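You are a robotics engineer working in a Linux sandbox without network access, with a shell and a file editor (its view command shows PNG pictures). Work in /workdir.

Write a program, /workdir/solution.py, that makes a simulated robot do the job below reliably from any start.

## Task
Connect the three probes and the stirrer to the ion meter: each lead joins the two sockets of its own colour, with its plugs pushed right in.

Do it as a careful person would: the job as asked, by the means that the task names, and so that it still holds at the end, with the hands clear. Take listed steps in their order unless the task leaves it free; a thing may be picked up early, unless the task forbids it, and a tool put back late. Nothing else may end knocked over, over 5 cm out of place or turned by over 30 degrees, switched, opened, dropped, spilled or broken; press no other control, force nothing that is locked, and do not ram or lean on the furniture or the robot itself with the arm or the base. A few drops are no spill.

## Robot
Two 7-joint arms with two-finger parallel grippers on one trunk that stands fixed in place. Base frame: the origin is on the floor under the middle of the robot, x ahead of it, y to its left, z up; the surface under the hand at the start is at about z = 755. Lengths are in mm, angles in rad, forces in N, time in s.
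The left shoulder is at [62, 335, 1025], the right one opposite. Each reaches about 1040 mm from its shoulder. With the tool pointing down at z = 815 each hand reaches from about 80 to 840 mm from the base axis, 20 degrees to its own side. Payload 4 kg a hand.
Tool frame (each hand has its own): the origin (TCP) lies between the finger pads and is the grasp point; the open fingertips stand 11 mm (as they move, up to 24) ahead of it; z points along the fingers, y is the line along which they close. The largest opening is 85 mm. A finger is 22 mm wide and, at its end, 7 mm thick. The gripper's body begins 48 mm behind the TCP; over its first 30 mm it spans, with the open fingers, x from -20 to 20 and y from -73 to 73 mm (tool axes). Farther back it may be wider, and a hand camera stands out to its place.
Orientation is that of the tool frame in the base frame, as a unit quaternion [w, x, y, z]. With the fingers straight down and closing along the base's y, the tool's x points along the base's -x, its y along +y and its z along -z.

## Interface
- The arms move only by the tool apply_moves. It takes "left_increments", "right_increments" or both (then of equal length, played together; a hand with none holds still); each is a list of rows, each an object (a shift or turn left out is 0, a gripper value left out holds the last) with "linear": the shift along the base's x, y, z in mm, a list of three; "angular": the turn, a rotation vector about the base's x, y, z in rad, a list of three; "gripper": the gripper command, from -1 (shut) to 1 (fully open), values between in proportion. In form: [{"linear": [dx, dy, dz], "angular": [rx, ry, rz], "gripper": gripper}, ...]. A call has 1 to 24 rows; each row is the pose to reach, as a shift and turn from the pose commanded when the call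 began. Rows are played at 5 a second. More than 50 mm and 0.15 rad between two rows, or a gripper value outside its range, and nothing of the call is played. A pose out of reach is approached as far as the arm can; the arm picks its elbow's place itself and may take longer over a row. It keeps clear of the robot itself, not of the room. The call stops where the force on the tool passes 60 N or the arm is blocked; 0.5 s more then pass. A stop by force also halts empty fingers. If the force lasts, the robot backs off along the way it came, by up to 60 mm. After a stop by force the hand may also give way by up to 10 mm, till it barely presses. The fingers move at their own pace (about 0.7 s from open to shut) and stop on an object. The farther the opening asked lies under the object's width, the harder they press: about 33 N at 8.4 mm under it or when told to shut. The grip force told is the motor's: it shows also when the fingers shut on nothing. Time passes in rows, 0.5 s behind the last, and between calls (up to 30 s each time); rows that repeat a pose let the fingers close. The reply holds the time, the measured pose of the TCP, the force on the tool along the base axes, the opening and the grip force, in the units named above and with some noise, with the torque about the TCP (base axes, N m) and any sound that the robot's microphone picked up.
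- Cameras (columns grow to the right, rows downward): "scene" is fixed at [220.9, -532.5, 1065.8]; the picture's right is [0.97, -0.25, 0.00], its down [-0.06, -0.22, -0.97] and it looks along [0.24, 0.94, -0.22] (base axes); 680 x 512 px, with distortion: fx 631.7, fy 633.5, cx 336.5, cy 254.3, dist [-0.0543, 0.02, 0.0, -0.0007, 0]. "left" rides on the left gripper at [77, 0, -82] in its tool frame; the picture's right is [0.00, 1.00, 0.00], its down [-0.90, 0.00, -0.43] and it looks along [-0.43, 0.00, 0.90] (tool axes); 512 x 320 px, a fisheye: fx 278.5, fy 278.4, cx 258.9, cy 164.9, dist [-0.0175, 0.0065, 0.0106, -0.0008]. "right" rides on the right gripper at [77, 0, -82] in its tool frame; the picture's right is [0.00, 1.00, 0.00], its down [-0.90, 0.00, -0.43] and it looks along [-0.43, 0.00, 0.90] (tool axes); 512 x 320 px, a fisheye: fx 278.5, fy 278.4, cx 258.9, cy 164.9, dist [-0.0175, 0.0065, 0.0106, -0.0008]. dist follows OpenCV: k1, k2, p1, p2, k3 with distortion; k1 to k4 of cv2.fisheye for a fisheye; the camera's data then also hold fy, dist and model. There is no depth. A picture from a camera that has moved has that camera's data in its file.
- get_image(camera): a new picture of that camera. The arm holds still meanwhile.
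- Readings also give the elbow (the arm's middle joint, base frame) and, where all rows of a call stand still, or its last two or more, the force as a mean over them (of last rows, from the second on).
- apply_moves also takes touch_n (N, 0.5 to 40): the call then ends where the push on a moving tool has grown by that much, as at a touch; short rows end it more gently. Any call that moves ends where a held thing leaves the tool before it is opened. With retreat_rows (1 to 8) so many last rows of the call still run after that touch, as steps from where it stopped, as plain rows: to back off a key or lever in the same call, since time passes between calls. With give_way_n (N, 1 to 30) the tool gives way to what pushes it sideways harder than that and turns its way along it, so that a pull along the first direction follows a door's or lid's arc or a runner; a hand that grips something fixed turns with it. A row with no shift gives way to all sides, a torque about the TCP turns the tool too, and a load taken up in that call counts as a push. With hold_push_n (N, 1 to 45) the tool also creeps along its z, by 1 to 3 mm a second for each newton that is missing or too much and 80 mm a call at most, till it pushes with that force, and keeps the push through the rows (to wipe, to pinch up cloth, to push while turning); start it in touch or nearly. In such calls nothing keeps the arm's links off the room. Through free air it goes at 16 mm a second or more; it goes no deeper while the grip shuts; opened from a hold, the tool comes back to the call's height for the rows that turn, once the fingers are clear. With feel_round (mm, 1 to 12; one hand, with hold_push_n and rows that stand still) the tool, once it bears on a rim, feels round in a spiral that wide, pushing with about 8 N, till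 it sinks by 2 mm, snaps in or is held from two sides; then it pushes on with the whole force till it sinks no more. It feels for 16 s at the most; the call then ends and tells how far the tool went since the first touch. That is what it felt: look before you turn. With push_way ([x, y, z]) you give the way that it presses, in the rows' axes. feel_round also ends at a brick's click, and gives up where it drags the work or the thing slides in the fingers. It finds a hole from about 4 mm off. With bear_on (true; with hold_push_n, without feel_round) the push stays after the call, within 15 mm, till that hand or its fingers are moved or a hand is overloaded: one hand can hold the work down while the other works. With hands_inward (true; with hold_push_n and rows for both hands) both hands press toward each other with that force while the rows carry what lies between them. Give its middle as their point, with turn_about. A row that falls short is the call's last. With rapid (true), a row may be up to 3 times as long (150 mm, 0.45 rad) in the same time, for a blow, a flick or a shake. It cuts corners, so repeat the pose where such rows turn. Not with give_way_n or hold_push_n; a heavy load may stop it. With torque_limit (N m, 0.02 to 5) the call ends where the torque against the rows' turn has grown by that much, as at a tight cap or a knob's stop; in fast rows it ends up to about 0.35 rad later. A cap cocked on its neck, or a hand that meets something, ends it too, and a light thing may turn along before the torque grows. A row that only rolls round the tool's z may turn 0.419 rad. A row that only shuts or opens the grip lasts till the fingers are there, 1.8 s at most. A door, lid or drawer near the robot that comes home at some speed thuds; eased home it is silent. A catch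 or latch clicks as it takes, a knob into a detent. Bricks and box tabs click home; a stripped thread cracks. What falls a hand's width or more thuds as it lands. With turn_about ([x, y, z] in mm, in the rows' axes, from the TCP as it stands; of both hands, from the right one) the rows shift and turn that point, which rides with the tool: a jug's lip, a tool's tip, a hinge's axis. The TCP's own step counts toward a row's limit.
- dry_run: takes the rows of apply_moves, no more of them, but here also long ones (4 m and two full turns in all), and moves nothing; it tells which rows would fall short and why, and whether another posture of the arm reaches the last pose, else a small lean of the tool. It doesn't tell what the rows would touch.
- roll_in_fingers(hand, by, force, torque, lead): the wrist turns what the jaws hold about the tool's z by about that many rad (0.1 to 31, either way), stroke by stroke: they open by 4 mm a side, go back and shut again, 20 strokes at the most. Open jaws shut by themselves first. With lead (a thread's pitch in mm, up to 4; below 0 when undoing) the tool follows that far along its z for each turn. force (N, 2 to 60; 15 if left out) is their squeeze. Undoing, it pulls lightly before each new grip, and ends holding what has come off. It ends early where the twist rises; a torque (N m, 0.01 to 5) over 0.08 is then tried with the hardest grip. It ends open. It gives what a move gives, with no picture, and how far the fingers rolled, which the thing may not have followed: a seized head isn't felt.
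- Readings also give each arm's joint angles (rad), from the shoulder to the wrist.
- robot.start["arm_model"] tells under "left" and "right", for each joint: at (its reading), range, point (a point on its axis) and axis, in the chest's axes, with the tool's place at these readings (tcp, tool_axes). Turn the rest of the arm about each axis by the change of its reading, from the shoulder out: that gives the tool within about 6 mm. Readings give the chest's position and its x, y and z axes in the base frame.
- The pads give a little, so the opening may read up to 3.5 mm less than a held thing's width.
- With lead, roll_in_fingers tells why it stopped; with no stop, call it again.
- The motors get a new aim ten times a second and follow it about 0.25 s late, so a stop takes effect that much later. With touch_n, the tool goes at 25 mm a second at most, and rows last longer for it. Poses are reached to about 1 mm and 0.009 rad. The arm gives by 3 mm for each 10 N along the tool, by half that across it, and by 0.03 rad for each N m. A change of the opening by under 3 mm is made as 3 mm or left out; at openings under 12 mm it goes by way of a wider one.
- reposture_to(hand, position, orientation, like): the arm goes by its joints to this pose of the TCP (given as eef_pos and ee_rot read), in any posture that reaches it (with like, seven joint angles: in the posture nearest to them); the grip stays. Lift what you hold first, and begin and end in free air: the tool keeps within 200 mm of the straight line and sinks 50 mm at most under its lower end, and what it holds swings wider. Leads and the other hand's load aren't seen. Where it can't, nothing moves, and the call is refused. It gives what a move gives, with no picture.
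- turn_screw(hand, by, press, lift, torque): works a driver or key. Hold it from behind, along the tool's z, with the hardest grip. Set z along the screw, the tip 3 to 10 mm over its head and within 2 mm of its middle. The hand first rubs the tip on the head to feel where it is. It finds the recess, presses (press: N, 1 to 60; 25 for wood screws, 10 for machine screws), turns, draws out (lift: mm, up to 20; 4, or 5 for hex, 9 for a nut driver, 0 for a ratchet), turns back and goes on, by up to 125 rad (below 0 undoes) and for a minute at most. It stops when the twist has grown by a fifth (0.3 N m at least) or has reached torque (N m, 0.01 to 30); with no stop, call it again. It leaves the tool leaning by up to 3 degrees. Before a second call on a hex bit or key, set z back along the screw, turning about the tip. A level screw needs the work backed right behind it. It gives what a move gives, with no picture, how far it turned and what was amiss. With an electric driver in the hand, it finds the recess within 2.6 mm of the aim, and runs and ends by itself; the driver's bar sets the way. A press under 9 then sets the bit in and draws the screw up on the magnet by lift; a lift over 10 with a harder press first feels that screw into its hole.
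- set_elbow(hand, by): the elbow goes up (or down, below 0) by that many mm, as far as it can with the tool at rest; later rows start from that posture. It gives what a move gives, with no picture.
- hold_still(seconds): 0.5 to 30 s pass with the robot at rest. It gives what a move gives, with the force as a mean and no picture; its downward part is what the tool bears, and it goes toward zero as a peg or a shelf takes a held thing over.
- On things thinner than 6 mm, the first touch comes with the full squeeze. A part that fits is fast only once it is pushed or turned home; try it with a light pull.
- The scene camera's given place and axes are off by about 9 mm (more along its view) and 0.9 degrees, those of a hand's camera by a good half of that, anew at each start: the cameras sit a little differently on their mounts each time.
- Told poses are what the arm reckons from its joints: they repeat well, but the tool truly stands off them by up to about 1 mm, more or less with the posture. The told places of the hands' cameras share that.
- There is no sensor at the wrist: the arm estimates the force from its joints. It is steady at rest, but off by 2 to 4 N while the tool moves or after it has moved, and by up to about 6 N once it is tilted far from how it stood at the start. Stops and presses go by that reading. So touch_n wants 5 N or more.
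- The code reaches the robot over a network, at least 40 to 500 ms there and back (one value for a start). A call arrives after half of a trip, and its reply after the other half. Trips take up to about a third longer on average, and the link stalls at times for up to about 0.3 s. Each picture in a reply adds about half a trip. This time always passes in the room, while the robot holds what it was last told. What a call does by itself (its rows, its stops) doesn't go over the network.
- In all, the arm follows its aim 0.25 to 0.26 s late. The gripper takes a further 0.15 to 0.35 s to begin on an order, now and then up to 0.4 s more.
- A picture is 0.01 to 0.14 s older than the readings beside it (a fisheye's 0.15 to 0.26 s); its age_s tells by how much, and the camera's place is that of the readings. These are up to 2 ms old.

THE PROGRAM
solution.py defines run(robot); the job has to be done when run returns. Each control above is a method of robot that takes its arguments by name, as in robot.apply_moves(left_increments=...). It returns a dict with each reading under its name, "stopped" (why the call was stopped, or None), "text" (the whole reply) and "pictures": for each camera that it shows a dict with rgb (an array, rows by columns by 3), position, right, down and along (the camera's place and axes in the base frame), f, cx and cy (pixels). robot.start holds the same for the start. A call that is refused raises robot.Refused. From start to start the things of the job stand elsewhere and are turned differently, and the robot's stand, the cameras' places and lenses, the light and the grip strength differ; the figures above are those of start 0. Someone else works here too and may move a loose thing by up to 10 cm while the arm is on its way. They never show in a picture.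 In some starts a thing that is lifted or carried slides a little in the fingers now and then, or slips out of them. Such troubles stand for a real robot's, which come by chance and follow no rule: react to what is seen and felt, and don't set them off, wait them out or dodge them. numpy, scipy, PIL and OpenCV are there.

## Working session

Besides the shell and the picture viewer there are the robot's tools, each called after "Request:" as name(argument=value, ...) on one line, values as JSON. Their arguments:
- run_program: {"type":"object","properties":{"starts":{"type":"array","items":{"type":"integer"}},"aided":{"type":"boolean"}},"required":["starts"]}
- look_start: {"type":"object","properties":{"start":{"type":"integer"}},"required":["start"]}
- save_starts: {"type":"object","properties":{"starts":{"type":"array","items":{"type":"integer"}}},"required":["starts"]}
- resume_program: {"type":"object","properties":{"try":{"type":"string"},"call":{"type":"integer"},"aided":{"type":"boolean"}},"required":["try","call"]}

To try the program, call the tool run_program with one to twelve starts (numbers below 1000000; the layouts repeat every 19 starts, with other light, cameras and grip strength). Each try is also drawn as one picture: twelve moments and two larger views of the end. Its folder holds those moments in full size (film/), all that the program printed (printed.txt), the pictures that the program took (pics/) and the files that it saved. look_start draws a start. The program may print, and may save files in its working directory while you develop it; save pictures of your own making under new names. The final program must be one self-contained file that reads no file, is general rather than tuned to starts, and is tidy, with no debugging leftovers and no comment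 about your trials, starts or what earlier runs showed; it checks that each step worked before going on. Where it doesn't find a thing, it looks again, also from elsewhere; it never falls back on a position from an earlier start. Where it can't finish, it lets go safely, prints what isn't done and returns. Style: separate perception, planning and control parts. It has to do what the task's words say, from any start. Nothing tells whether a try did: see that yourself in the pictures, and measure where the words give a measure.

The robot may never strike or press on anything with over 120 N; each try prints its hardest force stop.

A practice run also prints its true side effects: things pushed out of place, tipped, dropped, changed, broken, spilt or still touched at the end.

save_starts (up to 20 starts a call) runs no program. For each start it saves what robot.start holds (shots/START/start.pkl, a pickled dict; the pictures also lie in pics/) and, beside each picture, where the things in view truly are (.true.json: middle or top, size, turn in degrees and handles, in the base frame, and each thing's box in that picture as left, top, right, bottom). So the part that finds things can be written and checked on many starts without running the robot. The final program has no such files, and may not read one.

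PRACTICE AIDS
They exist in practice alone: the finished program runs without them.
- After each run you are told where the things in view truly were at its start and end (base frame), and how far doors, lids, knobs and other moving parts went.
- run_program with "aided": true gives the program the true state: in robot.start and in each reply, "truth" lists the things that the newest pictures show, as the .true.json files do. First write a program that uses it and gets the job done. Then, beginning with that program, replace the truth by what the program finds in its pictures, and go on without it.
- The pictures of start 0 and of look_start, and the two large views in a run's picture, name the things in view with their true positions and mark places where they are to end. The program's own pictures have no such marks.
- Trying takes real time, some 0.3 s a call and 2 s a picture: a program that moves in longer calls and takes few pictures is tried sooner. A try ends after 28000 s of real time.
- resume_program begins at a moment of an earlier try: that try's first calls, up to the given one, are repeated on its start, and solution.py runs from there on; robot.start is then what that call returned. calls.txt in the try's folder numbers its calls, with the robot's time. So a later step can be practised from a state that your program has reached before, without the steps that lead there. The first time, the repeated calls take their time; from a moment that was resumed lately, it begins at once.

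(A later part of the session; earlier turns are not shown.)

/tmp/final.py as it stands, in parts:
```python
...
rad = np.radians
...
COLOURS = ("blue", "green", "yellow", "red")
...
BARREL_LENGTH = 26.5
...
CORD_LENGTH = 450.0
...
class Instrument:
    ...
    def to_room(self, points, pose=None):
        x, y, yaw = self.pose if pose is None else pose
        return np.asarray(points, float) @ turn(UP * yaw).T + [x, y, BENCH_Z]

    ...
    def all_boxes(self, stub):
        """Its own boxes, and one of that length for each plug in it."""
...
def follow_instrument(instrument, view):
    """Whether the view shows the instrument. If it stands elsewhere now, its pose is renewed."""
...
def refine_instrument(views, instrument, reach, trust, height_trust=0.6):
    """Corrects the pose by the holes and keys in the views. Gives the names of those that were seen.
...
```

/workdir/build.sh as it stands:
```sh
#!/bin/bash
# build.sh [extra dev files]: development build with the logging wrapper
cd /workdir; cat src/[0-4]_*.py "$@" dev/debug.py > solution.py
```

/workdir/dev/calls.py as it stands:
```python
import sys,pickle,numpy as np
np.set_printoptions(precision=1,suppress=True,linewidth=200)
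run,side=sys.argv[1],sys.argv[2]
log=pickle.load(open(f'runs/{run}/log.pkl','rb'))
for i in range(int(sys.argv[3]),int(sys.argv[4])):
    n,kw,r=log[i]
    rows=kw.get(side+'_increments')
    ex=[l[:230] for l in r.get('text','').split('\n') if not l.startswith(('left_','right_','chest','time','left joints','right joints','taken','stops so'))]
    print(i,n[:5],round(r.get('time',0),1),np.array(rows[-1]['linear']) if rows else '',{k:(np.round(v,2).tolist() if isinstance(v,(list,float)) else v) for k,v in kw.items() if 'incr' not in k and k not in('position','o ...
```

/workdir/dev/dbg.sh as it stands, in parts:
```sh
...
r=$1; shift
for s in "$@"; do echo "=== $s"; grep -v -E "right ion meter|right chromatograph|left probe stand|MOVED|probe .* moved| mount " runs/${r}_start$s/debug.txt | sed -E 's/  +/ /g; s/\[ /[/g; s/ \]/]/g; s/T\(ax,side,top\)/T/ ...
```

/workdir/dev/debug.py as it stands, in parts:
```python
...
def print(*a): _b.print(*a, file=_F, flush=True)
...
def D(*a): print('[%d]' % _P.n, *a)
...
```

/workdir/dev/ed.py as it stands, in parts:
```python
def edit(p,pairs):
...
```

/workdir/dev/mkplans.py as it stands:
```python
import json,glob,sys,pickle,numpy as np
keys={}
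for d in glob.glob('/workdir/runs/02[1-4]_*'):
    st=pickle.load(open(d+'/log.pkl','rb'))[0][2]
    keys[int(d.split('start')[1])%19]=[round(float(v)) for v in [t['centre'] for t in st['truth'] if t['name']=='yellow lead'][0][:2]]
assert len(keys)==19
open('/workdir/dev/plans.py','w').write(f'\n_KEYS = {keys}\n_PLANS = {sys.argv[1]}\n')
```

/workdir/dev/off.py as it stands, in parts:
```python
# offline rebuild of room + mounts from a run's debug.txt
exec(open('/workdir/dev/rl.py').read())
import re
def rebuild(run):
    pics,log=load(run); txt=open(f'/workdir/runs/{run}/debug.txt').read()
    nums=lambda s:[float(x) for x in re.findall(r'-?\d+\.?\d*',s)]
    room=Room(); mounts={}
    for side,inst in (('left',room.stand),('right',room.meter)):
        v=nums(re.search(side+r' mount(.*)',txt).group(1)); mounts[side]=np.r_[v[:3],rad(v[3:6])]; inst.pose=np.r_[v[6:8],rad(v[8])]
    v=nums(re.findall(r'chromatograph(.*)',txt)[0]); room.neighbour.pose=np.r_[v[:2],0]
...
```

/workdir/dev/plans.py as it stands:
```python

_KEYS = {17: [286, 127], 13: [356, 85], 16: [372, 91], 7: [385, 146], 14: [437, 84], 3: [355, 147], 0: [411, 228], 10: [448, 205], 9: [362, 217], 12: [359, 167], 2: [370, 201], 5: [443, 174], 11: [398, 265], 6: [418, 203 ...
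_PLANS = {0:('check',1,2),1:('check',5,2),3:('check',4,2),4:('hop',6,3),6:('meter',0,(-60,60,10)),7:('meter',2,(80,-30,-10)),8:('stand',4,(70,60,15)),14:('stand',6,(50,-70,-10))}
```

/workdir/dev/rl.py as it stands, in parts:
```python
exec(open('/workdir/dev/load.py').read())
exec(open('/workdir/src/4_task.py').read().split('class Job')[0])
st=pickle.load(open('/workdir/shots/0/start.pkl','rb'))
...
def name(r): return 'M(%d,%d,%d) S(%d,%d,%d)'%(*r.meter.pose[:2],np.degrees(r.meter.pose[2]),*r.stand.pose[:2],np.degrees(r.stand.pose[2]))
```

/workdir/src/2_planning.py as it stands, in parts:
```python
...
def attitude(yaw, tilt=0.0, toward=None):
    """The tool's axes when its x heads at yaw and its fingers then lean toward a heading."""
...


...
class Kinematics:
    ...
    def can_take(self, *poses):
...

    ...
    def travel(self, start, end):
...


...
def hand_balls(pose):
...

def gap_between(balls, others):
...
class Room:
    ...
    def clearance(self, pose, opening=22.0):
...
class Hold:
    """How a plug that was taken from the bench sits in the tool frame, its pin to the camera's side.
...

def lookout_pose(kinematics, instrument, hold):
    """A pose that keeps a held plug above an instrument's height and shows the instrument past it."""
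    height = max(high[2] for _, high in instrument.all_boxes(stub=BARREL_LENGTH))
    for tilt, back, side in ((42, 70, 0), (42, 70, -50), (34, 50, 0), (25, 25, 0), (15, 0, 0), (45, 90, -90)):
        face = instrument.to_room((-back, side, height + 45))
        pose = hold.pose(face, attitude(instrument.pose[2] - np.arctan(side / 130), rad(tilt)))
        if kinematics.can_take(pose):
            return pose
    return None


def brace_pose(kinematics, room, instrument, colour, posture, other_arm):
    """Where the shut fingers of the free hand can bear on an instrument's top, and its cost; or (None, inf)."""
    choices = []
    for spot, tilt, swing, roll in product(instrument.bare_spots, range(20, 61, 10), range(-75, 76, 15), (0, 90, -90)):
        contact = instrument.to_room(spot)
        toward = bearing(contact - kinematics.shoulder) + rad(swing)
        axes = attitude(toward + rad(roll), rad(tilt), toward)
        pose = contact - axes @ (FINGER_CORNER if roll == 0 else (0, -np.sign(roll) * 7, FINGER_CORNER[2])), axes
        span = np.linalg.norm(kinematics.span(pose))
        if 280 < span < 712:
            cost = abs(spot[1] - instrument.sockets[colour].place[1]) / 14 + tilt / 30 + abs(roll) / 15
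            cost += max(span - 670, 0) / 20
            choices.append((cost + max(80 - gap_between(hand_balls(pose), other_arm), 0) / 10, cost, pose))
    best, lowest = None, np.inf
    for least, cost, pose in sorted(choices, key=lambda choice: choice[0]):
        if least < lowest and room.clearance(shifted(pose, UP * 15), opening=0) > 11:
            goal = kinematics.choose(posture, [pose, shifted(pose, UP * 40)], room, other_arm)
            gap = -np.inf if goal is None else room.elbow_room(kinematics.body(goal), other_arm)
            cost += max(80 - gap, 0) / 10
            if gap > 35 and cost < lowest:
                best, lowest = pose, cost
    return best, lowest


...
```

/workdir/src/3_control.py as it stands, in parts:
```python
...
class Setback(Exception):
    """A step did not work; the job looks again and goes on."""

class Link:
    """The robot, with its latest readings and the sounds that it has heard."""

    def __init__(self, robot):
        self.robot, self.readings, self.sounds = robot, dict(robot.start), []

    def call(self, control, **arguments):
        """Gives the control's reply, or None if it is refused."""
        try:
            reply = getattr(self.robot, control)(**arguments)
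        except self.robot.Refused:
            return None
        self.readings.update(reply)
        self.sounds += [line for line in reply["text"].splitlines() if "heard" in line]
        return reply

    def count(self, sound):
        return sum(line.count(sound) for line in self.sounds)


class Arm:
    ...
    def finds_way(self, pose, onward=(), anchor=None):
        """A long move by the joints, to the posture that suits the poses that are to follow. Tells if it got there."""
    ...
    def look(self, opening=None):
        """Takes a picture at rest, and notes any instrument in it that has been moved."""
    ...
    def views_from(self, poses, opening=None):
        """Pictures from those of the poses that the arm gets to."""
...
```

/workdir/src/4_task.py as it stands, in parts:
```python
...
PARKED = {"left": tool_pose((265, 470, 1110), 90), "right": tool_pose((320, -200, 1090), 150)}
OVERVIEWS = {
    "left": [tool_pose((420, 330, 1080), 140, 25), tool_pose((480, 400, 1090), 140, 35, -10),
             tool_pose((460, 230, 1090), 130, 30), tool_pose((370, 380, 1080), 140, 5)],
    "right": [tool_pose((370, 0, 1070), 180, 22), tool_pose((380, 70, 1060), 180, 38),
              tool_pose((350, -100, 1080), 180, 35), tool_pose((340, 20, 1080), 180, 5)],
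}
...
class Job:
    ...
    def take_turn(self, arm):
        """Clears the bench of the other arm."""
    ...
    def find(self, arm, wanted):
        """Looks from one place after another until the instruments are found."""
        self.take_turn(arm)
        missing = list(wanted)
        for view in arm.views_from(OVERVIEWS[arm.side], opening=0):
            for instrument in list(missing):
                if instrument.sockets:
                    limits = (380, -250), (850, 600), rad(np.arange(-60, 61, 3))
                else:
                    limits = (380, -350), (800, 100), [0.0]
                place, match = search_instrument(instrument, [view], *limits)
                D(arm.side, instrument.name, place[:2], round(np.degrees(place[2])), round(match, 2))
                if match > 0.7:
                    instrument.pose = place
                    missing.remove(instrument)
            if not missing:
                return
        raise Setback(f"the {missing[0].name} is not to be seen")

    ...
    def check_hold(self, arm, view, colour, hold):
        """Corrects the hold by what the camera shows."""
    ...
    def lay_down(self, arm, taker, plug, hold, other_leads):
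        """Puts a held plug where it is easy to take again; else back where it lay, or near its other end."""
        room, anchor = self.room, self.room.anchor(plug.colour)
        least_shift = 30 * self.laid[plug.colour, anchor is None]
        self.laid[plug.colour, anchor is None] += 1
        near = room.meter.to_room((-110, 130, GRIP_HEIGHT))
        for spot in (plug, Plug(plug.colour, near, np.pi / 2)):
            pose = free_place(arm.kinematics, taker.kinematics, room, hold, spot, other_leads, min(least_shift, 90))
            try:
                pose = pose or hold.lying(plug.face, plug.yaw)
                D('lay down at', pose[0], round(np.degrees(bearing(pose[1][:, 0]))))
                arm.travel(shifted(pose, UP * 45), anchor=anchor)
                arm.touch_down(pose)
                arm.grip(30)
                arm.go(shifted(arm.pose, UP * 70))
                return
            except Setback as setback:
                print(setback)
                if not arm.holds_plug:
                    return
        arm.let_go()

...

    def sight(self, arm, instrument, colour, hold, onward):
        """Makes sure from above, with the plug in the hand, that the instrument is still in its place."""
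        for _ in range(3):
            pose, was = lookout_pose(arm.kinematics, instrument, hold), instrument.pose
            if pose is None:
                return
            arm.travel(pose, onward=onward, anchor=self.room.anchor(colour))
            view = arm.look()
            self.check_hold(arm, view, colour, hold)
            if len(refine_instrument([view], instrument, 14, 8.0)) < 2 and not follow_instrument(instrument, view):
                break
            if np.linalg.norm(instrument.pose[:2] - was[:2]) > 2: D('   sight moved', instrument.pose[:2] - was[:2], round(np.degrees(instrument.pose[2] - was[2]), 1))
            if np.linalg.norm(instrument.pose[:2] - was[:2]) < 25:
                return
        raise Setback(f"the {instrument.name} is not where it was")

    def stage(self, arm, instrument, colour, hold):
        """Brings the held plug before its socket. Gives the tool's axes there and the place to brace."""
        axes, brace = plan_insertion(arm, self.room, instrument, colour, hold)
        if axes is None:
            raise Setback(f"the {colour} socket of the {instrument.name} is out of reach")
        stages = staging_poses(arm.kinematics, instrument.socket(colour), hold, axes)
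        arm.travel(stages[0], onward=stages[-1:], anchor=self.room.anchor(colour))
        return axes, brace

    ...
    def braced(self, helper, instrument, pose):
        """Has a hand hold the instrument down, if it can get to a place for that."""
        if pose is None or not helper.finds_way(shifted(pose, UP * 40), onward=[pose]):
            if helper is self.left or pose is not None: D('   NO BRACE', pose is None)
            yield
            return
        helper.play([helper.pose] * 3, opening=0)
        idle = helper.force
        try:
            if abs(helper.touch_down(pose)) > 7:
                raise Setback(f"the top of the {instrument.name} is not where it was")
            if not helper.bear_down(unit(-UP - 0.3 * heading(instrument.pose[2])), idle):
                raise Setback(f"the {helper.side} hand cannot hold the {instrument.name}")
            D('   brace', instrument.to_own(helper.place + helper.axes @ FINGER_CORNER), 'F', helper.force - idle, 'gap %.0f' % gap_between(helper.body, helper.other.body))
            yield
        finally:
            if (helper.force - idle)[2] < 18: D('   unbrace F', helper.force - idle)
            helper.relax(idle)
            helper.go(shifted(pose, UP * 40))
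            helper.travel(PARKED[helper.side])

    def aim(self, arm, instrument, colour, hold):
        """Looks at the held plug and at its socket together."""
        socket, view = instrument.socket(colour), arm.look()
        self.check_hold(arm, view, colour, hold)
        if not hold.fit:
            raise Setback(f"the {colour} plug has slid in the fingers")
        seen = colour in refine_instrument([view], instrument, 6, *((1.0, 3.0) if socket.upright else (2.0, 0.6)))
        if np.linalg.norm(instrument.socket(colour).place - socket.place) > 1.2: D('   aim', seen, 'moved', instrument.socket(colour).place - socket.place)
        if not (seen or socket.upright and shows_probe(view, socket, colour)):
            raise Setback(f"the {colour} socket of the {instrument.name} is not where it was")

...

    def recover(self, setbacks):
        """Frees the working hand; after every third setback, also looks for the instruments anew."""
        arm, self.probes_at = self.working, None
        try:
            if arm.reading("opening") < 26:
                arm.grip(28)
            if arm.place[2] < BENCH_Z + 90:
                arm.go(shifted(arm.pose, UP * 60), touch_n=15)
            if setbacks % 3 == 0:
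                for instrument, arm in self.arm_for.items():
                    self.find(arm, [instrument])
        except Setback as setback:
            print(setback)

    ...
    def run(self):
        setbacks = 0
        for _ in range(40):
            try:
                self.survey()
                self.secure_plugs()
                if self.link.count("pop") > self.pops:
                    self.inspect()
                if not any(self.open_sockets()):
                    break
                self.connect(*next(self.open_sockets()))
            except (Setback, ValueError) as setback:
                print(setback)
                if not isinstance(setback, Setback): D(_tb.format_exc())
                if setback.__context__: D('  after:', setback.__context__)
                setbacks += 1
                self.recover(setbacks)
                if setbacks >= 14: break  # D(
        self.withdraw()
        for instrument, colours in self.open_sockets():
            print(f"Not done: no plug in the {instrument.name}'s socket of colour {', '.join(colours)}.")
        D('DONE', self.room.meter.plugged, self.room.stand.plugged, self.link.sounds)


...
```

```bash
cd /workdir && mkdir -p dev/bak025 && cp src/*.py dev/bak025/ && cat > /tmp/e.py <<'EOF'
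exec(open('/workdir/dev/ed.py').read())
edit('/workdir/src/2_planning.py',[
(('def lookout_pose(','def brace_pose('),'''def lookout_pose(kinematics, room, instrument, hold, anchor, away):
    """A pose that keeps a held plug above an instrument's height and shows the instrument past it; or None."""
    height = max(high[2] for _, high in instrument.all_boxes(stub=BARREL_LENGTH))
    for tilt, back, side in ((42, 70, 0), (42, 70, -50), (34, 50, 0), (25, 25, 0), (15, 0, 0), (45, 90, -90)):
        face = instrument.to_room((-back - away, side, height + 45))
        pose = hold.pose(face, attitude(instrument.pose[2] - np.arctan(side / 130), rad(tilt)))
        slack = anchor is None or np.linalg.norm(face - anchor) < CORD_LENGTH
        if slack and room.clearance(pose) > 10 and kinematics.can_take(pose):
            return pose
    return None


'''),
])
edit('/workdir/src/3_control.py',[
('''class Link:''','''class Lost(Setback):
    """An instrument is not where it was last seen."""


class Link:'''),
])
edit('/workdir/src/4_task.py',[
('''        """Looks from one place after another until the instruments are found."""
        self.take_turn(arm)
        missing = list(wanted)
        for view in arm.views_from(OVERVIEWS[arm.side], opening=0):
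''','''        """Looks from one place after another until the instruments are found."""
        if not arm.other.holds_plug:
            self.take_turn(arm)
        missing = list(wanted)
        poses = [pose for pose in OVERVIEWS[arm.side] if gap_between(hand_balls(pose), arm.other.body) > 50]
        for view in arm.views_from(poses, opening=0):
'''),
('''raise Setback(f"the {missing[0].name} is not to be seen")''','''raise Lost(f"the {missing[0].name} is not to be seen")'''),
(('    def sight(self,','    def stage(self'),'''    def sight(self, arm, instrument, colour, hold, onward):
        """Makes sure from above, with the plug in the hand, where the instrument is; if need be, from further off."""
        anchor, away = self.room.anchor(colour), 0
        for _ in range(4):
            pose, was = lookout_pose(arm.kinematics, self.room, instrument, hold, anchor, away), instrument.pose
            if pose is None and not away:
                return
            if pose is None or not arm.finds_way(pose, onward, anchor):
                break
            view = arm.look()
            self.check_hold(arm, view, colour, hold)
            shown = len(refine_instrument([view], instrument, 14, 8.0)) > 1 or follow_instrument(instrument, view)
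            if not shown or np.linalg.norm(instrument.pose[:2] - was[:2]) > 2: D('   sight moved', instrument.pose[:2] - was[:2], round(np.degrees(instrument.pose[2] - was[2]), 1), shown, away)
            if shown and np.linalg.norm(instrument.pose[:2] - was[:2]) < 25:
                return
            if away and not shown:
                break
            away = 0 if shown else 85
        raise Lost(f"the {instrument.name} is not where it was")

'''),
('''raise Setback(f"the top of the''','''raise Lost(f"the top of the'''),
('''raise Setback(f"the {colour} socket of the {instrument.name} is not where it was")''','''raise Lost(f"the {colour} socket of the {instrument.name} is not where it was")'''),
('''                return
            except Setback as setback:
                if colour in instrument.plugged''','''                return
            except Lost as lost:
                print(lost)
                try:
                    self.find(arm.other, [instrument])
                finally:
                    arm.other.travel(PARKED[arm.other.side])
                if instrument.sockets[colour].upright:
                    break
            except Setback as setback:
                if colour in instrument.plugged'''),
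('''    def recover(self, setbacks):
        """Frees the working hand; after every third setback, also looks for the instruments anew."""''','''    def recover(self, look_anew):
        """Frees the working hand, and may look for the instruments anew."""'''),
('''            if setbacks % 3 == 0:
''','''            if look_anew:
'''),
('''self.recover(setbacks)''','''self.recover(look_anew=isinstance(setback, Lost) or setbacks % 3 == 0)'''),
])
EOF
python3 /tmp/e.py; python3 final.py /tmp/final.py; cat > dev/t44.py <<'EOF'
exec(open('/workdir/dev/off.py').read())
old={}; exec(open('/workdir/dev/bak025/2_planning.py').read().split('def lookout_pose')[1].split('def brace_pose')[0].join(['def lookout_old','']),globals())
seen=set()
for d in sorted(glob.glob('/workdir/runs/02[45]_*')):
    run=d.split('/')[-1]; lay=int(run.split('start')[1])%19
    if lay in seen: continue
    seen.add(lay); room,K,view,pics,log=rebuild(run); out=[]
    for inst in (room.meter,room.stand):
        if inst is room.stand: room.meter.plugged=set(COLOURS)
        a=room.anchor('red'); o=lookout_old(K['right'],inst,Hold()); n=lookout_pose(K['right'],room,inst,Hold(),a,0); f=lookout_pose(K['right'],room,inst,Hold(),a,85)
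        tilt=lambda p: None if p is None else round(np.degrees(np.arccos(-p[1][2,2])))
        out+=[inst.name[:3],'same' if n is not None and np.allclose(o[0],n[0]) else 'DIFF',tilt(o),tilt(n),tilt(f),round(room.clearance(o)),'' if a is None else round(np.linalg.norm(o[0]-a))]
    print(lay,*out)
EOF
python3 dev/t44.py | sort -n
```

```text
used once: []
attrs never read: set()
1833 lines
0 ion same 42 42 42 89  pro same 42 42 42 121 295
1 ion same 42 42 42 89  pro same 42 42 42 127 363
2 ion same 42 42 42 89  pro same 42 42 42 127 358
3 ion same 42 42 42 89  pro same 42 42 42 127 325
4 ion same 42 42 42 89  pro same 42 42 42 127 335
5 ion same 42 42 42 89  pro same 42 42 42 127 350
6 ion same 42 42 42 89  pro same 42 42 42 121 296
7 ion same 42 42 42 89  pro same 42 42 42 127 363
8 ion same 42 42 42 89  pro same 42 42 42 121 331
9 ion same 42 42 42 89  pro same 42 42 42 127 329
10 ion same 42 42 42 89  pro same 42 42 42 127 282
11 ion same 42 42 42 89  pro same 42 42 42 127 346
12 ion same 42 42 42 89  pro same 42 42 42 127 397
13 ion same 42 42 42 89  pro same 42 42 42 121 319
14 ion same 42 42 42 89  pro same 42 42 42 127 322
15 ion same 42 42 42 89  pro same 42 42 42 127 280
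16 ion same 42 42 42 89  pro same 42 42 42 127 366
17 ion same 42 42 42 89  pro same 42 42 42 121 298
18 ion same 42 42 42 89  pro same 42 42 42 127 330
```

```bash
cd /workdir && python3 dev/mkplans.py "{2:('meter',0,(70,60,0)),9:('stand',5,(-60,70,10)),7:('meter',2,(80,-30,-10)),8:('stand',4,(70,60,15)),14:('stand',6,(50,-70,-10))}" && ./build.sh dev/plans.py dev/inject.py
```

```text
(no output)
```

Request:
run_program(starts=[2,7,8,9,14], aided=true)

```text
start 2: the program ran to its end; ended at 1041 s after 518 calls; force stops 0; side effects: none; picture: runs/027_start2/film.png
truly, at the start (base frame, mm): yellow lead middle [370.0, 201.0, 759.0]; yellow lead plug middle [383.0, -40.0, 761.0], turned 133.0 degrees; yellow lead plug middle [355.0, 443.0, 761.0], turned 169.0 degrees; blue lead middle [342.0, 110.0, 758.0]; blue lead plug middle [355.0, -132.0, 761.0], turned 4.0 degrees; blue lead plug middle [332.0, 351.0, 761.0], turned 2.0 degrees; red lead middle [426.0, 216.0, 758.0]; red lead plug middle [449.0, -25.0, 761.0], turned 5.0 degrees; red lead plug middle [408.0, 457.0, 761.0], turned 5.0 degrees; green lead middle [468.0, 154.0, 758.0]; green lead plug middle [463.0, -88.0, 761.0], turned -1.0 degrees; green lead plug middle [476.0, 395.0, 761.0], turned -1.0 degrees; autosampler drawer middle [603.0, -252.0, 959.0], slid to 0.0 (shut 0.0, open 150.0); liquid chromatograph power switch middle [525.0, -160.0, 809.0], turned to 24.0 degrees (shut 0.0, open 24.0); liquid chromatograph pump key middle [526.0, -220.0, 838.0], slid to -0.0 (shut 0.0, open 3.0); liquid chromatograph prime key middle [526.0, -270.0, 838.0], slid to -0.0 (shut 0.0, open 3.0)
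truly, at the end (base frame, mm): yellow lead middle [551.0, 188.0, 850.0]; yellow lead plug middle [554.0, 29.0, 789.0], turned 147.0 degrees; yellow lead plug middle [623.0, 271.0, 933.0], turned -10.0 degrees; blue lead middle [528.0, 228.0, 876.0]; blue lead plug middle [541.0, 120.0, 789.0], turned 7.0 degrees; blue lead plug middle [604.0, 349.0, 933.0], turned 163.0 degrees; red lead middle [463.0, 85.0, 778.0]; red lead plug middle [561.0, -17.0, 789.0], turned -8.0 degrees; red lead plug middle [558.0, 255.0, 789.0], turned -76.0 degrees; green lead middle [528.0, 194.0, 858.0]; green lead plug middle [548.0, 74.0, 789.0], turned -20.0 degrees; green lead plug middle [614.0, 310.0, 933.0], turned 161.0 degrees; autosampler drawer middle [603.0, -252.0, 959.0], slid to 0.0 (shut 0.0, open 150.0); liquid chromatograph pump key middle [526.0, -220.0, 838.0], slid to -0.0 (shut 0.0, open 3.0); liquid chromatograph prime key middle [526.0, -270.0, 838.0], slid to -0.0 (shut 0.0, open 3.0); liquid chromatograph power switch middle [525.0, -160.0, 809.0], turned to 24.0 degrees (shut 0.0, open 24.0)
truly, parts that move: autosampler drawer slides from 0 (shut) to 150 (open) mm: 0 at the start, 0 to 0 on the way, 0 at the end; liquid chromatograph power switch turns from 0 (shut) to 24 (open) degrees: 24 at the start, 24 to 24 on the way, 24 at the end; liquid chromatograph pump key slides from 0 (shut) to 3 (open) mm: -0 at the start, -0 to -0 on the way, -0 at the end; liquid chromatograph prime key slides from 0 (shut) to 3 (open) mm: -0 at the start, -0 to -0 on the way, -0 at the end; liquid chromatograph stop key slides from 0 (shut) to 3 (open) mm: -0 at the start, -0 to -0 on the way, -0 at the end; liquid chromatograph inject key slides from 0 (shut) to 3 (open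) mm: -0 at the start, -0 to -0 on the way, -0 at the end; column cabinet drawer slides from 0 (shut) to 360 (open) mm: 0 at the start, 0 to 0 on the way, 0 at the end

start 7: the program ran to its end; ended at 871 s after 502 calls; force stops 0; side effects: none; picture: runs/027_start7/film.png
truly, at the start (base frame, mm): yellow lead middle [385.0, 146.0, 760.0]; yellow lead plug middle [394.0, -96.0, 761.0], turned -178.0 degrees; yellow lead plug middle [362.0, 387.0, 761.0], turned 13.0 degrees; blue lead middle [378.0, 198.0, 758.0]; blue lead plug middle [358.0, -32.0, 761.0], turned 15.0 degrees; blue lead plug middle [396.0, 434.0, 761.0], turned 8.0 degrees; red lead middle [429.0, 231.0, 758.0]; red lead plug middle [433.0, -11.0, 761.0], turned 1.0 degrees; red lead plug middle [429.0, 473.0, 761.0], turned 1.0 degrees; green lead middle [496.0, 260.0, 758.0]; green lead plug middle [509.0, 19.0, 761.0], turned 3.0 degrees; green lead plug middle [488.0, 502.0, 761.0], turned 3.0 degrees; liquid chromatograph power switch middle [525.0, -110.0, 809.0], turned to 24.0 degrees (shut 0.0, open 24.0); liquid chromatograph pump key middle [526.0, -170.0, 838.0], slid to -0.0 (shut 0.0, open 3.0); autosampler drawer middle [603.0, -202.0, 959.0], slid to 0.0 (shut 0.0, open 150.0); liquid chromatograph prime key middle [526.0, -220.0, 838.0], slid to -0.0 (shut 0.0, open 3.0)
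truly, at the end (base frame, mm): yellow lead middle [569.0, 191.0, 844.0]; yellow lead plug middle [586.0, 71.0, 789.0], turned -86.0 degrees; yellow lead plug middle [631.0, 294.0, 933.0], turned 156.0 degrees; blue lead middle [545.0, 267.0, 863.0]; blue lead plug middle [581.0, 162.0, 789.0], turned 57.0 degrees; blue lead plug middle [623.0, 373.0, 933.0], turned 160.0 degrees; red lead middle [475.0, 120.0, 774.0]; red lead plug middle [589.0, 25.0, 789.0], turned 87.0 degrees; red lead plug middle [563.0, 287.0, 789.0], turned -85.0 degrees; green lead middle [552.0, 238.0, 846.0]; green lead plug middle [583.0, 117.0, 789.0], turned -28.0 degrees; green lead plug middle [627.0, 334.0, 933.0], turned 161.0 degrees; autosampler drawer middle [603.0, -202.0, 959.0], slid to 0.0 (shut 0.0, open 150.0); liquid chromatograph prime key middle [526.0, -220.0, 838.0], slid to -0.0 (shut 0.0, open 3.0); liquid chromatograph pump key middle [526.0, -170.0, 838.0], slid to -0.0 (shut 0.0, open 3.0); liquid chromatograph power switch middle [525.0, -110.0, 809.0], turned to 24.0 degrees (shut 0.0, open 24.0)
truly, parts that move: liquid chromatograph power switch turns from 0 (shut) to 24 (open) degrees: 24 at the start, 24 to 24 on the way, 24 at the end; liquid chromatograph pump key slides from 0 (shut) to 3 (open) mm: -0 at the start, -0 to -0 on the way, -0 at the end; autosampler drawer slides from 0 (shut) to 150 (open) mm: 0 at the start, 0 to 0 on the way, 0 at the end; liquid chromatograph prime key slides from 0 (shut) to 3 (open) mm: -0 at the start, -0 to -0 on the way, -0 at the end; liquid chromatograph stop key slides from 0 (shut) to 3 (open) mm: -0 at the start, -0 to -0 on the way, -0 at the end; liquid chromatograph inject key slides from 0 (shut) to 3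 (open) mm: -0 at the start, -0 to -0 on the way, -0 at the end; column cabinet drawer slides from 0 (shut) to 360 (open) mm: 0 at the start, 0 to 0 on the way, 0 at the end

start 8: the program ran to its end; ended at 1024 s after 621 calls; force stops 0; side effects: none; picture: runs/027_start8/film.png
truly, at the start (base frame, mm): yellow lead middle [337.0, 219.0, 758.0]; yellow lead plug middle [347.0, -21.0, 761.0], turned 7.0 degrees; yellow lead plug middle [333.0, 457.0, 761.0], turned 4.0 degrees; blue lead middle [359.0, 305.0, 758.0]; blue lead plug middle [374.0, 67.0, 761.0], turned 8.0 degrees; blue lead plug middle [341.0, 543.0, 761.0], turned 3.0 degrees; red lead middle [409.0, 220.0, 758.0]; red lead plug middle [410.0, -22.0, 761.0], turned 1.0 degrees; red lead plug middle [401.0, 460.0, 761.0], turned 97.0 degrees; green lead middle [430.0, 290.0, 758.0]; green lead plug middle [449.0, 50.0, 761.0], turned 4.0 degrees; green lead plug middle [411.0, 527.0, 761.0], turned 1.0 degrees; autosampler drawer middle [553.0, -152.0, 959.0], slid to 0.0 (shut 0.0, open 150.0); liquid chromatograph pump key middle [476.0, -120.0, 838.0], slid to -0.0 (shut 0.0, open 3.0); liquid chromatograph power switch middle [475.0, -60.0, 809.0], turned to 24.0 degrees (shut 0.0, open 24.0); liquid chromatograph prime key middle [476.0, -170.0, 838.0], slid to -0.0 (shut 0.0, open 3.0)
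truly, at the end (base frame, mm): yellow lead middle [500.0, 251.0, 863.0]; yellow lead plug middle [494.0, 131.0, 789.0], turned -6.0 degrees; yellow lead plug middle [597.0, 351.0, 933.0], turned 154.0 degrees; blue lead middle [510.0, 335.0, 865.0]; blue lead plug middle [497.0, 223.0, 789.0], turned -8.0 degrees; blue lead plug middle [610.0, 430.0, 933.0], turned 155.0 degrees; red lead middle [407.0, 236.0, 769.0]; red lead plug middle [492.0, 85.0, 789.0], turned 27.0 degrees; red lead plug middle [530.0, 363.0, 789.0], turned -100.0 degrees; green lead middle [507.0, 295.0, 855.0]; green lead plug middle [496.0, 177.0, 789.0], turned 80.0 degrees; green lead plug middle [604.0, 391.0, 933.0], turned 155.0 degrees; autosampler drawer middle [553.0, -152.0, 959.0], slid to 0.0 (shut 0.0, open 150.0); liquid chromatograph prime key middle [476.0, -170.0, 838.0], slid to -0.0 (shut 0.0, open 3.0); liquid chromatograph pump key middle [476.0, -120.0, 838.0], slid to -0.0 (shut 0.0, open 3.0); liquid chromatograph purge dial middle [454.0, -320.0, 825.0], turned to 0.0 degrees (shut 0.0, open 90.0)
truly, parts that move: autosampler drawer slides from 0 (shut) to 150 (open) mm: 0 at the start, 0 to 0 on the way, 0 at the end; liquid chromatograph pump key slides from 0 (shut) to 3 (open) mm: -0 at the start, -0 to -0 on the way, -0 at the end; liquid chromatograph power switch turns from 0 (shut) to 24 (open) degrees: 24 at the start, 24 to 24 on the way, 24 at the end; liquid chromatograph prime key slides from 0 (shut) to 3 (open) mm: -0 at the start, -0 to -0 on the way, -0 at the end; liquid chromatograph stop key slides from 0 (shut) to 3 (open) mm: -0 at the start, -0 to -0 on the way, -0 at the end; liquid chromatograph inject key slides from 0 (shut) to 3 (open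) mm: -0 at the start, -0 to -0 on the way, -0 at the end; column cabinet drawer slides from 0 (shut) to 360 (open) mm: 0 at the start, 0 to 0 on the way, 0 at the end; liquid chromatograph purge dial turns from 0 (shut) to 90 (open) degrees: 0 at the start, 0 to 0 on the way, 0 at the end

start 9: the program ran to its end; ended at 962 s after 603 calls; force stops 0; side effects: none; picture: runs/027_start9/film.png
truly, at the start (base frame, mm): yellow lead middle [362.0, 217.0, 758.0]; yellow lead plug middle [332.0, -23.0, 761.0], turned -12.0 degrees; yellow lead plug middle [376.0, 458.0, 761.0], turned -2.0 degrees; blue lead middle [382.0, 107.0, 757.0]; blue lead plug middle [347.0, -132.0, 761.0], turned -10.0 degrees; blue lead plug middle [428.0, 344.0, 761.0], turned -4.0 degrees; red lead middle [433.0, 99.0, 758.0]; red lead plug middle [483.0, -135.0, 761.0], turned 14.0 degrees; red lead plug middle [377.0, 333.0, 761.0], turned 29.0 degrees; green lead middle [462.0, 213.0, 758.0]; green lead plug middle [473.0, -29.0, 761.0], turned 2.0 degrees; green lead plug middle [456.0, 454.0, 761.0], turned 2.0 degrees; liquid chromatograph power switch middle [525.0, -160.0, 809.0], turned to 24.0 degrees (shut 0.0, open 24.0); liquid chromatograph pump key middle [526.0, -220.0, 838.0], slid to -0.0 (shut 0.0, open 3.0); autosampler drawer middle [603.0, -252.0, 959.0], slid to 0.0 (shut 0.0, open 150.0); probe stand middle [641.0, 332.0, 837.0], turned -78.0 degrees
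truly, at the end (base frame, mm): yellow lead middle [561.0, 198.0, 851.0]; yellow lead plug middle [565.0, 75.0, 789.0], turned -24.0 degrees; yellow lead plug middle [624.0, 287.0, 934.0], turned 166.0 degrees; blue lead middle [541.0, 271.0, 856.0]; blue lead plug middle [586.0, 164.0, 789.0], turned 71.0 degrees; blue lead plug middle [607.0, 365.0, 933.0], turned 169.0 degrees; red lead middle [443.0, 142.0, 771.0]; red lead plug middle [554.0, 30.0, 789.0], turned -33.0 degrees; red lead plug middle [558.0, 273.0, 789.0], turned -81.0 degrees; green lead middle [553.0, 251.0, 839.0]; green lead plug middle [575.0, 120.0, 789.0], turned 67.0 degrees; green lead plug middle [616.0, 326.0, 933.0], turned 167.0 degrees; autosampler drawer middle [603.0, -252.0, 959.0], slid to 0.0 (shut 0.0, open 150.0); liquid chromatograph pump key middle [526.0, -220.0, 838.0], slid to -0.0 (shut 0.0, open 3.0); liquid chromatograph prime key middle [526.0, -270.0, 838.0], slid to -0.0 (shut 0.0, open 3.0); liquid chromatograph power switch middle [525.0, -160.0, 809.0], turned to 24.0 degrees (shut 0.0, open 24.0)
truly, parts that move: liquid chromatograph power switch turns from 0 (shut) to 24 (open) degrees: 24 at the start, 24 to 24 on the way, 24 at the end; liquid chromatograph pump key slides from 0 (shut) to 3 (open) mm: -0 at the start, -0 to -0 on the way, -0 at the end; autosampler drawer slides from 0 (shut) to 150 (open) mm: 0 at the start, 0 to 0 on the way, 0 at the end; liquid chromatograph prime key slides from 0 (shut) to 3 (open) mm: -0 at the start, -0 to -0 on the way, -0 at the end; liquid chromatograph stop key slides from 0 (shut) to 3 (open) mm: -0 at the start, -0 to -0 on the way, -0 at the end; liquid chromatograph inject key slides from 0 (shut) to 3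 (open) mm: -0 at the start, -0 to -0 on the way, -0 at the end; column cabinet drawer slides from 0 (shut) to 360 (open) mm: 0 at the start, 0 to 0 on the way, 0 at the end

start 14: the program ran to its end; ended at 1111 s after 613 calls; force stops 0; side effects: none; picture: runs/027_start14/film.png
truly, at the start (base frame, mm): yellow lead middle [437.0, 85.0, 758.0]; yellow lead plug middle [438.0, -155.0, 761.0], turned 2.0 degrees; yellow lead plug middle [488.0, 317.0, 761.0], turned 70.0 degrees; blue lead middle [491.0, 70.0, 757.0]; blue lead plug middle [539.0, -166.0, 761.0], turned 16.0 degrees; blue lead plug middle [448.0, 307.0, 761.0], turned 3.0 degrees; red lead middle [506.0, 151.0, 758.0]; red lead plug middle [498.0, -89.0, 761.0], turned 7.0 degrees; red lead plug middle [519.0, 393.0, 761.0], turned -1.0 degrees; green lead middle [545.0, 154.0, 758.0]; green lead plug middle [537.0, -88.0, 761.0], turned -2.0 degrees; green lead plug middle [556.0, 395.0, 761.0], turned -2.0 degrees; autosampler drawer middle [653.0, -252.0, 959.0], slid to 0.0 (shut 0.0, open 150.0); liquid chromatograph pump key middle [576.0, -220.0, 838.0], slid to -0.0 (shut 0.0, open 3.0); liquid chromatograph power switch middle [575.0, -160.0, 809.0], turned to 24.0 degrees (shut 0.0, open 24.0); liquid chromatograph stop key middle [576.0, -415.0, 1103.0], slid to -0.0 (shut 0.0, open 3.0)
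truly, at the end (base frame, mm): yellow lead middle [603.0, 140.0, 852.0]; yellow lead plug middle [584.0, 41.0, 789.0], turned 1.0 degrees; yellow lead plug middle [706.0, 209.0, 934.0], turned 164.0 degrees; blue lead middle [599.0, 220.0, 858.0]; blue lead plug middle [597.0, 132.0, 789.0], turned -93.0 degrees; blue lead plug middle [691.0, 288.0, 933.0], turned -149.0 degrees; red lead middle [495.0, 107.0, 782.0]; red lead plug middle [578.0, -5.0, 789.0], turned 82.0 degrees; red lead plug middle [639.0, 197.0, 789.0], turned 101.0 degrees; green lead middle [620.0, 198.0, 836.0]; green lead plug middle [591.0, 86.0, 789.0], turned -21.0 degrees; green lead plug middle [698.0, 248.0, 933.0], turned -147.0 degrees; liquid chromatograph stop key middle [576.0, -415.0, 1103.0], slid to -0.0 (shut 0.0, open 3.0); liquid chromatograph inject key middle [576.0, -415.0, 1139.0], slid to -0.0 (shut 0.0, open 3.0); liquid chromatograph pump key middle [576.0, -220.0, 838.0], slid to -0.0 (shut 0.0, open 3.0); autosampler drawer middle [653.0, -252.0, 959.0], slid to 0.0 (shut 0.0, open 150.0)
truly, parts that move: autosampler drawer slides from 0 (shut) to 150 (open) mm: 0 at the start, 0 to 0 on the way, 0 at the end; liquid chromatograph pump key slides from 0 (shut) to 3 (open) mm: -0 at the start, -0 to -0 on the way, -0 at the end; liquid chromatograph power switch turns from 0 (shut) to 24 (open) degrees: 24 at the start, 24 to 24 on the way, 24 at the end; liquid chromatograph stop key slides from 0 (shut) to 3 (open) mm: -0 at the start, -0 to -0 on the way, -0 at the end; liquid chromatograph prime key slides from 0 (shut) to 3 (open) mm: -0 at the start, -0 to -0 on the way, -0 at the end; liquid chromatograph inject key slides from 0 (shut) to 3 (open) mm: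 -0 at the start, -0 to -0 on the way, -0 at the end; column cabinet drawer slides from 0 (shut) to 360 (open) mm: 0 at the start, 0 to 0 on the way, 0 at the end
```

```bash
cd /workdir; for s in 2 7 8 9 14; do echo "== $s"; sed -n '/INJECT/,$p' runs/027_start$s/debug.txt | grep -v -E "brace \[|SNAP 1 0|DONE|height -?[01]\.|held: back 2[5-8]|REFUSED|risky way|feel 0 0 .*[3-9]\.[0-9]@[0-9]+ tip" | sed -E 's/  +/ /g; s/\[ /[/g; s/ \]/]/g; s/ T[ (].*//; s/tilt\/skew \[25\. 0\.\] 0.0 cost 0.0//; s/; the commanded pose.*//' | cut -c1-110 | head -9; done; python3 dev/calls.py 027_start14 left 479 493 | cut -c1-120
```

```text
== 2
[107] INJECT shift meter [633.5 113.4]
[115] sight moved [0. 0.] 0.0 False 0
[118] MOVED ion meter [633.5 113.4] [564.5 53.4] 0
[118] sight moved [-69.9 -60.1] 0.0 True 85
[163] pick right red [448.4 -25.] -86 
[180] sight moved [-2.3 -0.6] -0.0 True 0
[219] pick right blue [353.1 -100.3] -96 
[270] pick right yellow [382.8 -39.2] -84 
[331] pick right red [410.9 388.2] 92 tilt/skew [25. 0.] -2.5 cost 0.2
== 7
[195] INJECT shift meter [677. 62.7]
[202] sight moved [0. 0.] 0.0 False 0
[205] MOVED ion meter [677. 62.7] [599. 92.7] 9
[205] sight moved [-79.9 29.9] 10.0 True 85
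[248] pick right yellow [394.1 -89.6] -106 
[311] pick right red [427.7 416.6] 88 
[326] sight moved [-0.9 -2.6] 0.2 True 0
[351] JAM 1 0 5.0@17 5.6@21 8.3@22 8.7@26 tip [-0.7 1.1] F [-1.3 -4.2]
[354] SNAP 6 0 8.8@9 8.8@9 8.8@11 tip [-0.7 1.5] F [0.2 3.4]
== 8
[362] INJECT shift stand [618.7 458.7]
[371] sight moved [0. 0.] 0.0 False 0
[375] MOVED probe stand [618.7 458.7] [549.7 401.7] -15
[375] sight moved [-69.6 -57.7] -15.0 True 85
[425] pick left yellow [329.4 456.7] 74 tilt/skew [0. 0.] 0.0 cost 6.0 HIGH
[432] lay down at [305.2 457.6 783.7] 103
[442] yellow left [302.8 458.8] 100 cost 8.1 +1.6
[446] pick left yellow [303.3 457.9] 98 tilt/skew [0. 0.] 0.0 cost 6.0 HIGH
[452] lay down at [347.8 459. 783.7] 100
== 9
[400] INJECT shift stand [500.8 387.1]
the yellow socket of the probe stand is not where it was
[418] MOVED probe stand [500.8 387.1] [548.8 312.1] -18
[418] right probe stand [551. 311.] 9 0.86
[420] lay down at [370.5 439.2 781.7] 84
the yellow plug is to be taken anew
[443] pick left yellow [373.1 452.9] 99 
[472] JAM 1 0 5.1@17 5.1@21 5.2@26 5.2@26 tip [-0.3 0.3] F [-1.4 -6.]
[480] JAM 6 0 5.1@7 4.9@8 4.9@10 4.9@15 5.1@19 5.3@20 6.2@27 6.3@26 tip [0. 0.8] F [-0.1 -5.6]
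== 14
[485] INJECT shift stand [696.3 188.3]
the green socket of the probe stand is not where it was
[501] MOVED probe stand [696.3 188.3] [639.3 233.3] 24
[501] right probe stand [641. 236.] 9 0.77
[503] lay down at [548. 396.8 781.7] 80
the green plug is to be taken anew
[535] pick left green [546.2 412.6] 149 
[558] aim True moved [0. -1.6 0.]
[579] pick left blue [438.2 300.8] 100 
479 get_i 0  {} None None None
480 apply 888.7 [  3.1  13.2 -30.4] {} [547.1, 397.4, 821.0] [-0.5, -0.1, 2.1] 22.0
481 apply 890.6 [  0.5   0.4 -23.6] {'touch_n': 14} [547.5, 397.8, 797.9] [-0.6, 0.3, 1.7] 22.0
482 apply 892.4 [  0.1   0.  -23.5] {'touch_n': 5} [548.0, 397.2, 781.3] [-0.3, 0.1, 2.4] 22.0 stopped in row 6 (left ha
483 apply 893.3 [0.  0.  0.5] {} [548.2, 397.3, 781.4] [-0.2, 0.3, 1.9] 22.0
484 apply 895.3 [0. 0. 0.] {} [548.2, 397.3, 781.6] [-0.3, 0.8, 2.4] 12.2
485 apply 896.4 [0. 0. 0.] {} [548.2, 397.3, 781.6] [-0.1, 0.5, 2.7] 12.2
486 apply 898.1 [ 0.  0. 55.] {} [548.6, 397.7, 836.9] [-0.7, 0.4, 1.8] 12.2
487 apply 899.0 [0. 0. 0.] {} [548.4, 397.7, 836.6] [-0.6, 0.5, 1.9] 12.2
488 get_i 0  {} None None None
489 repos 902.3  {} [579.2, 364.7, 866.1] [-1.5, 0.2, 1.4] 12.2
490 repos 904.3  {} [609.7, 329.9, 894.8] [-0.7, 0.5, 1.6] 12.2
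491 repos 906.4  {} [640.4, 294.8, 924.1] [-0.8, 0.9, 0.5] 12.2
492 repos 908.4  {} [671.2, 260.8, 952.9] [-0.5, 1.8, -0.4] 12.2
```

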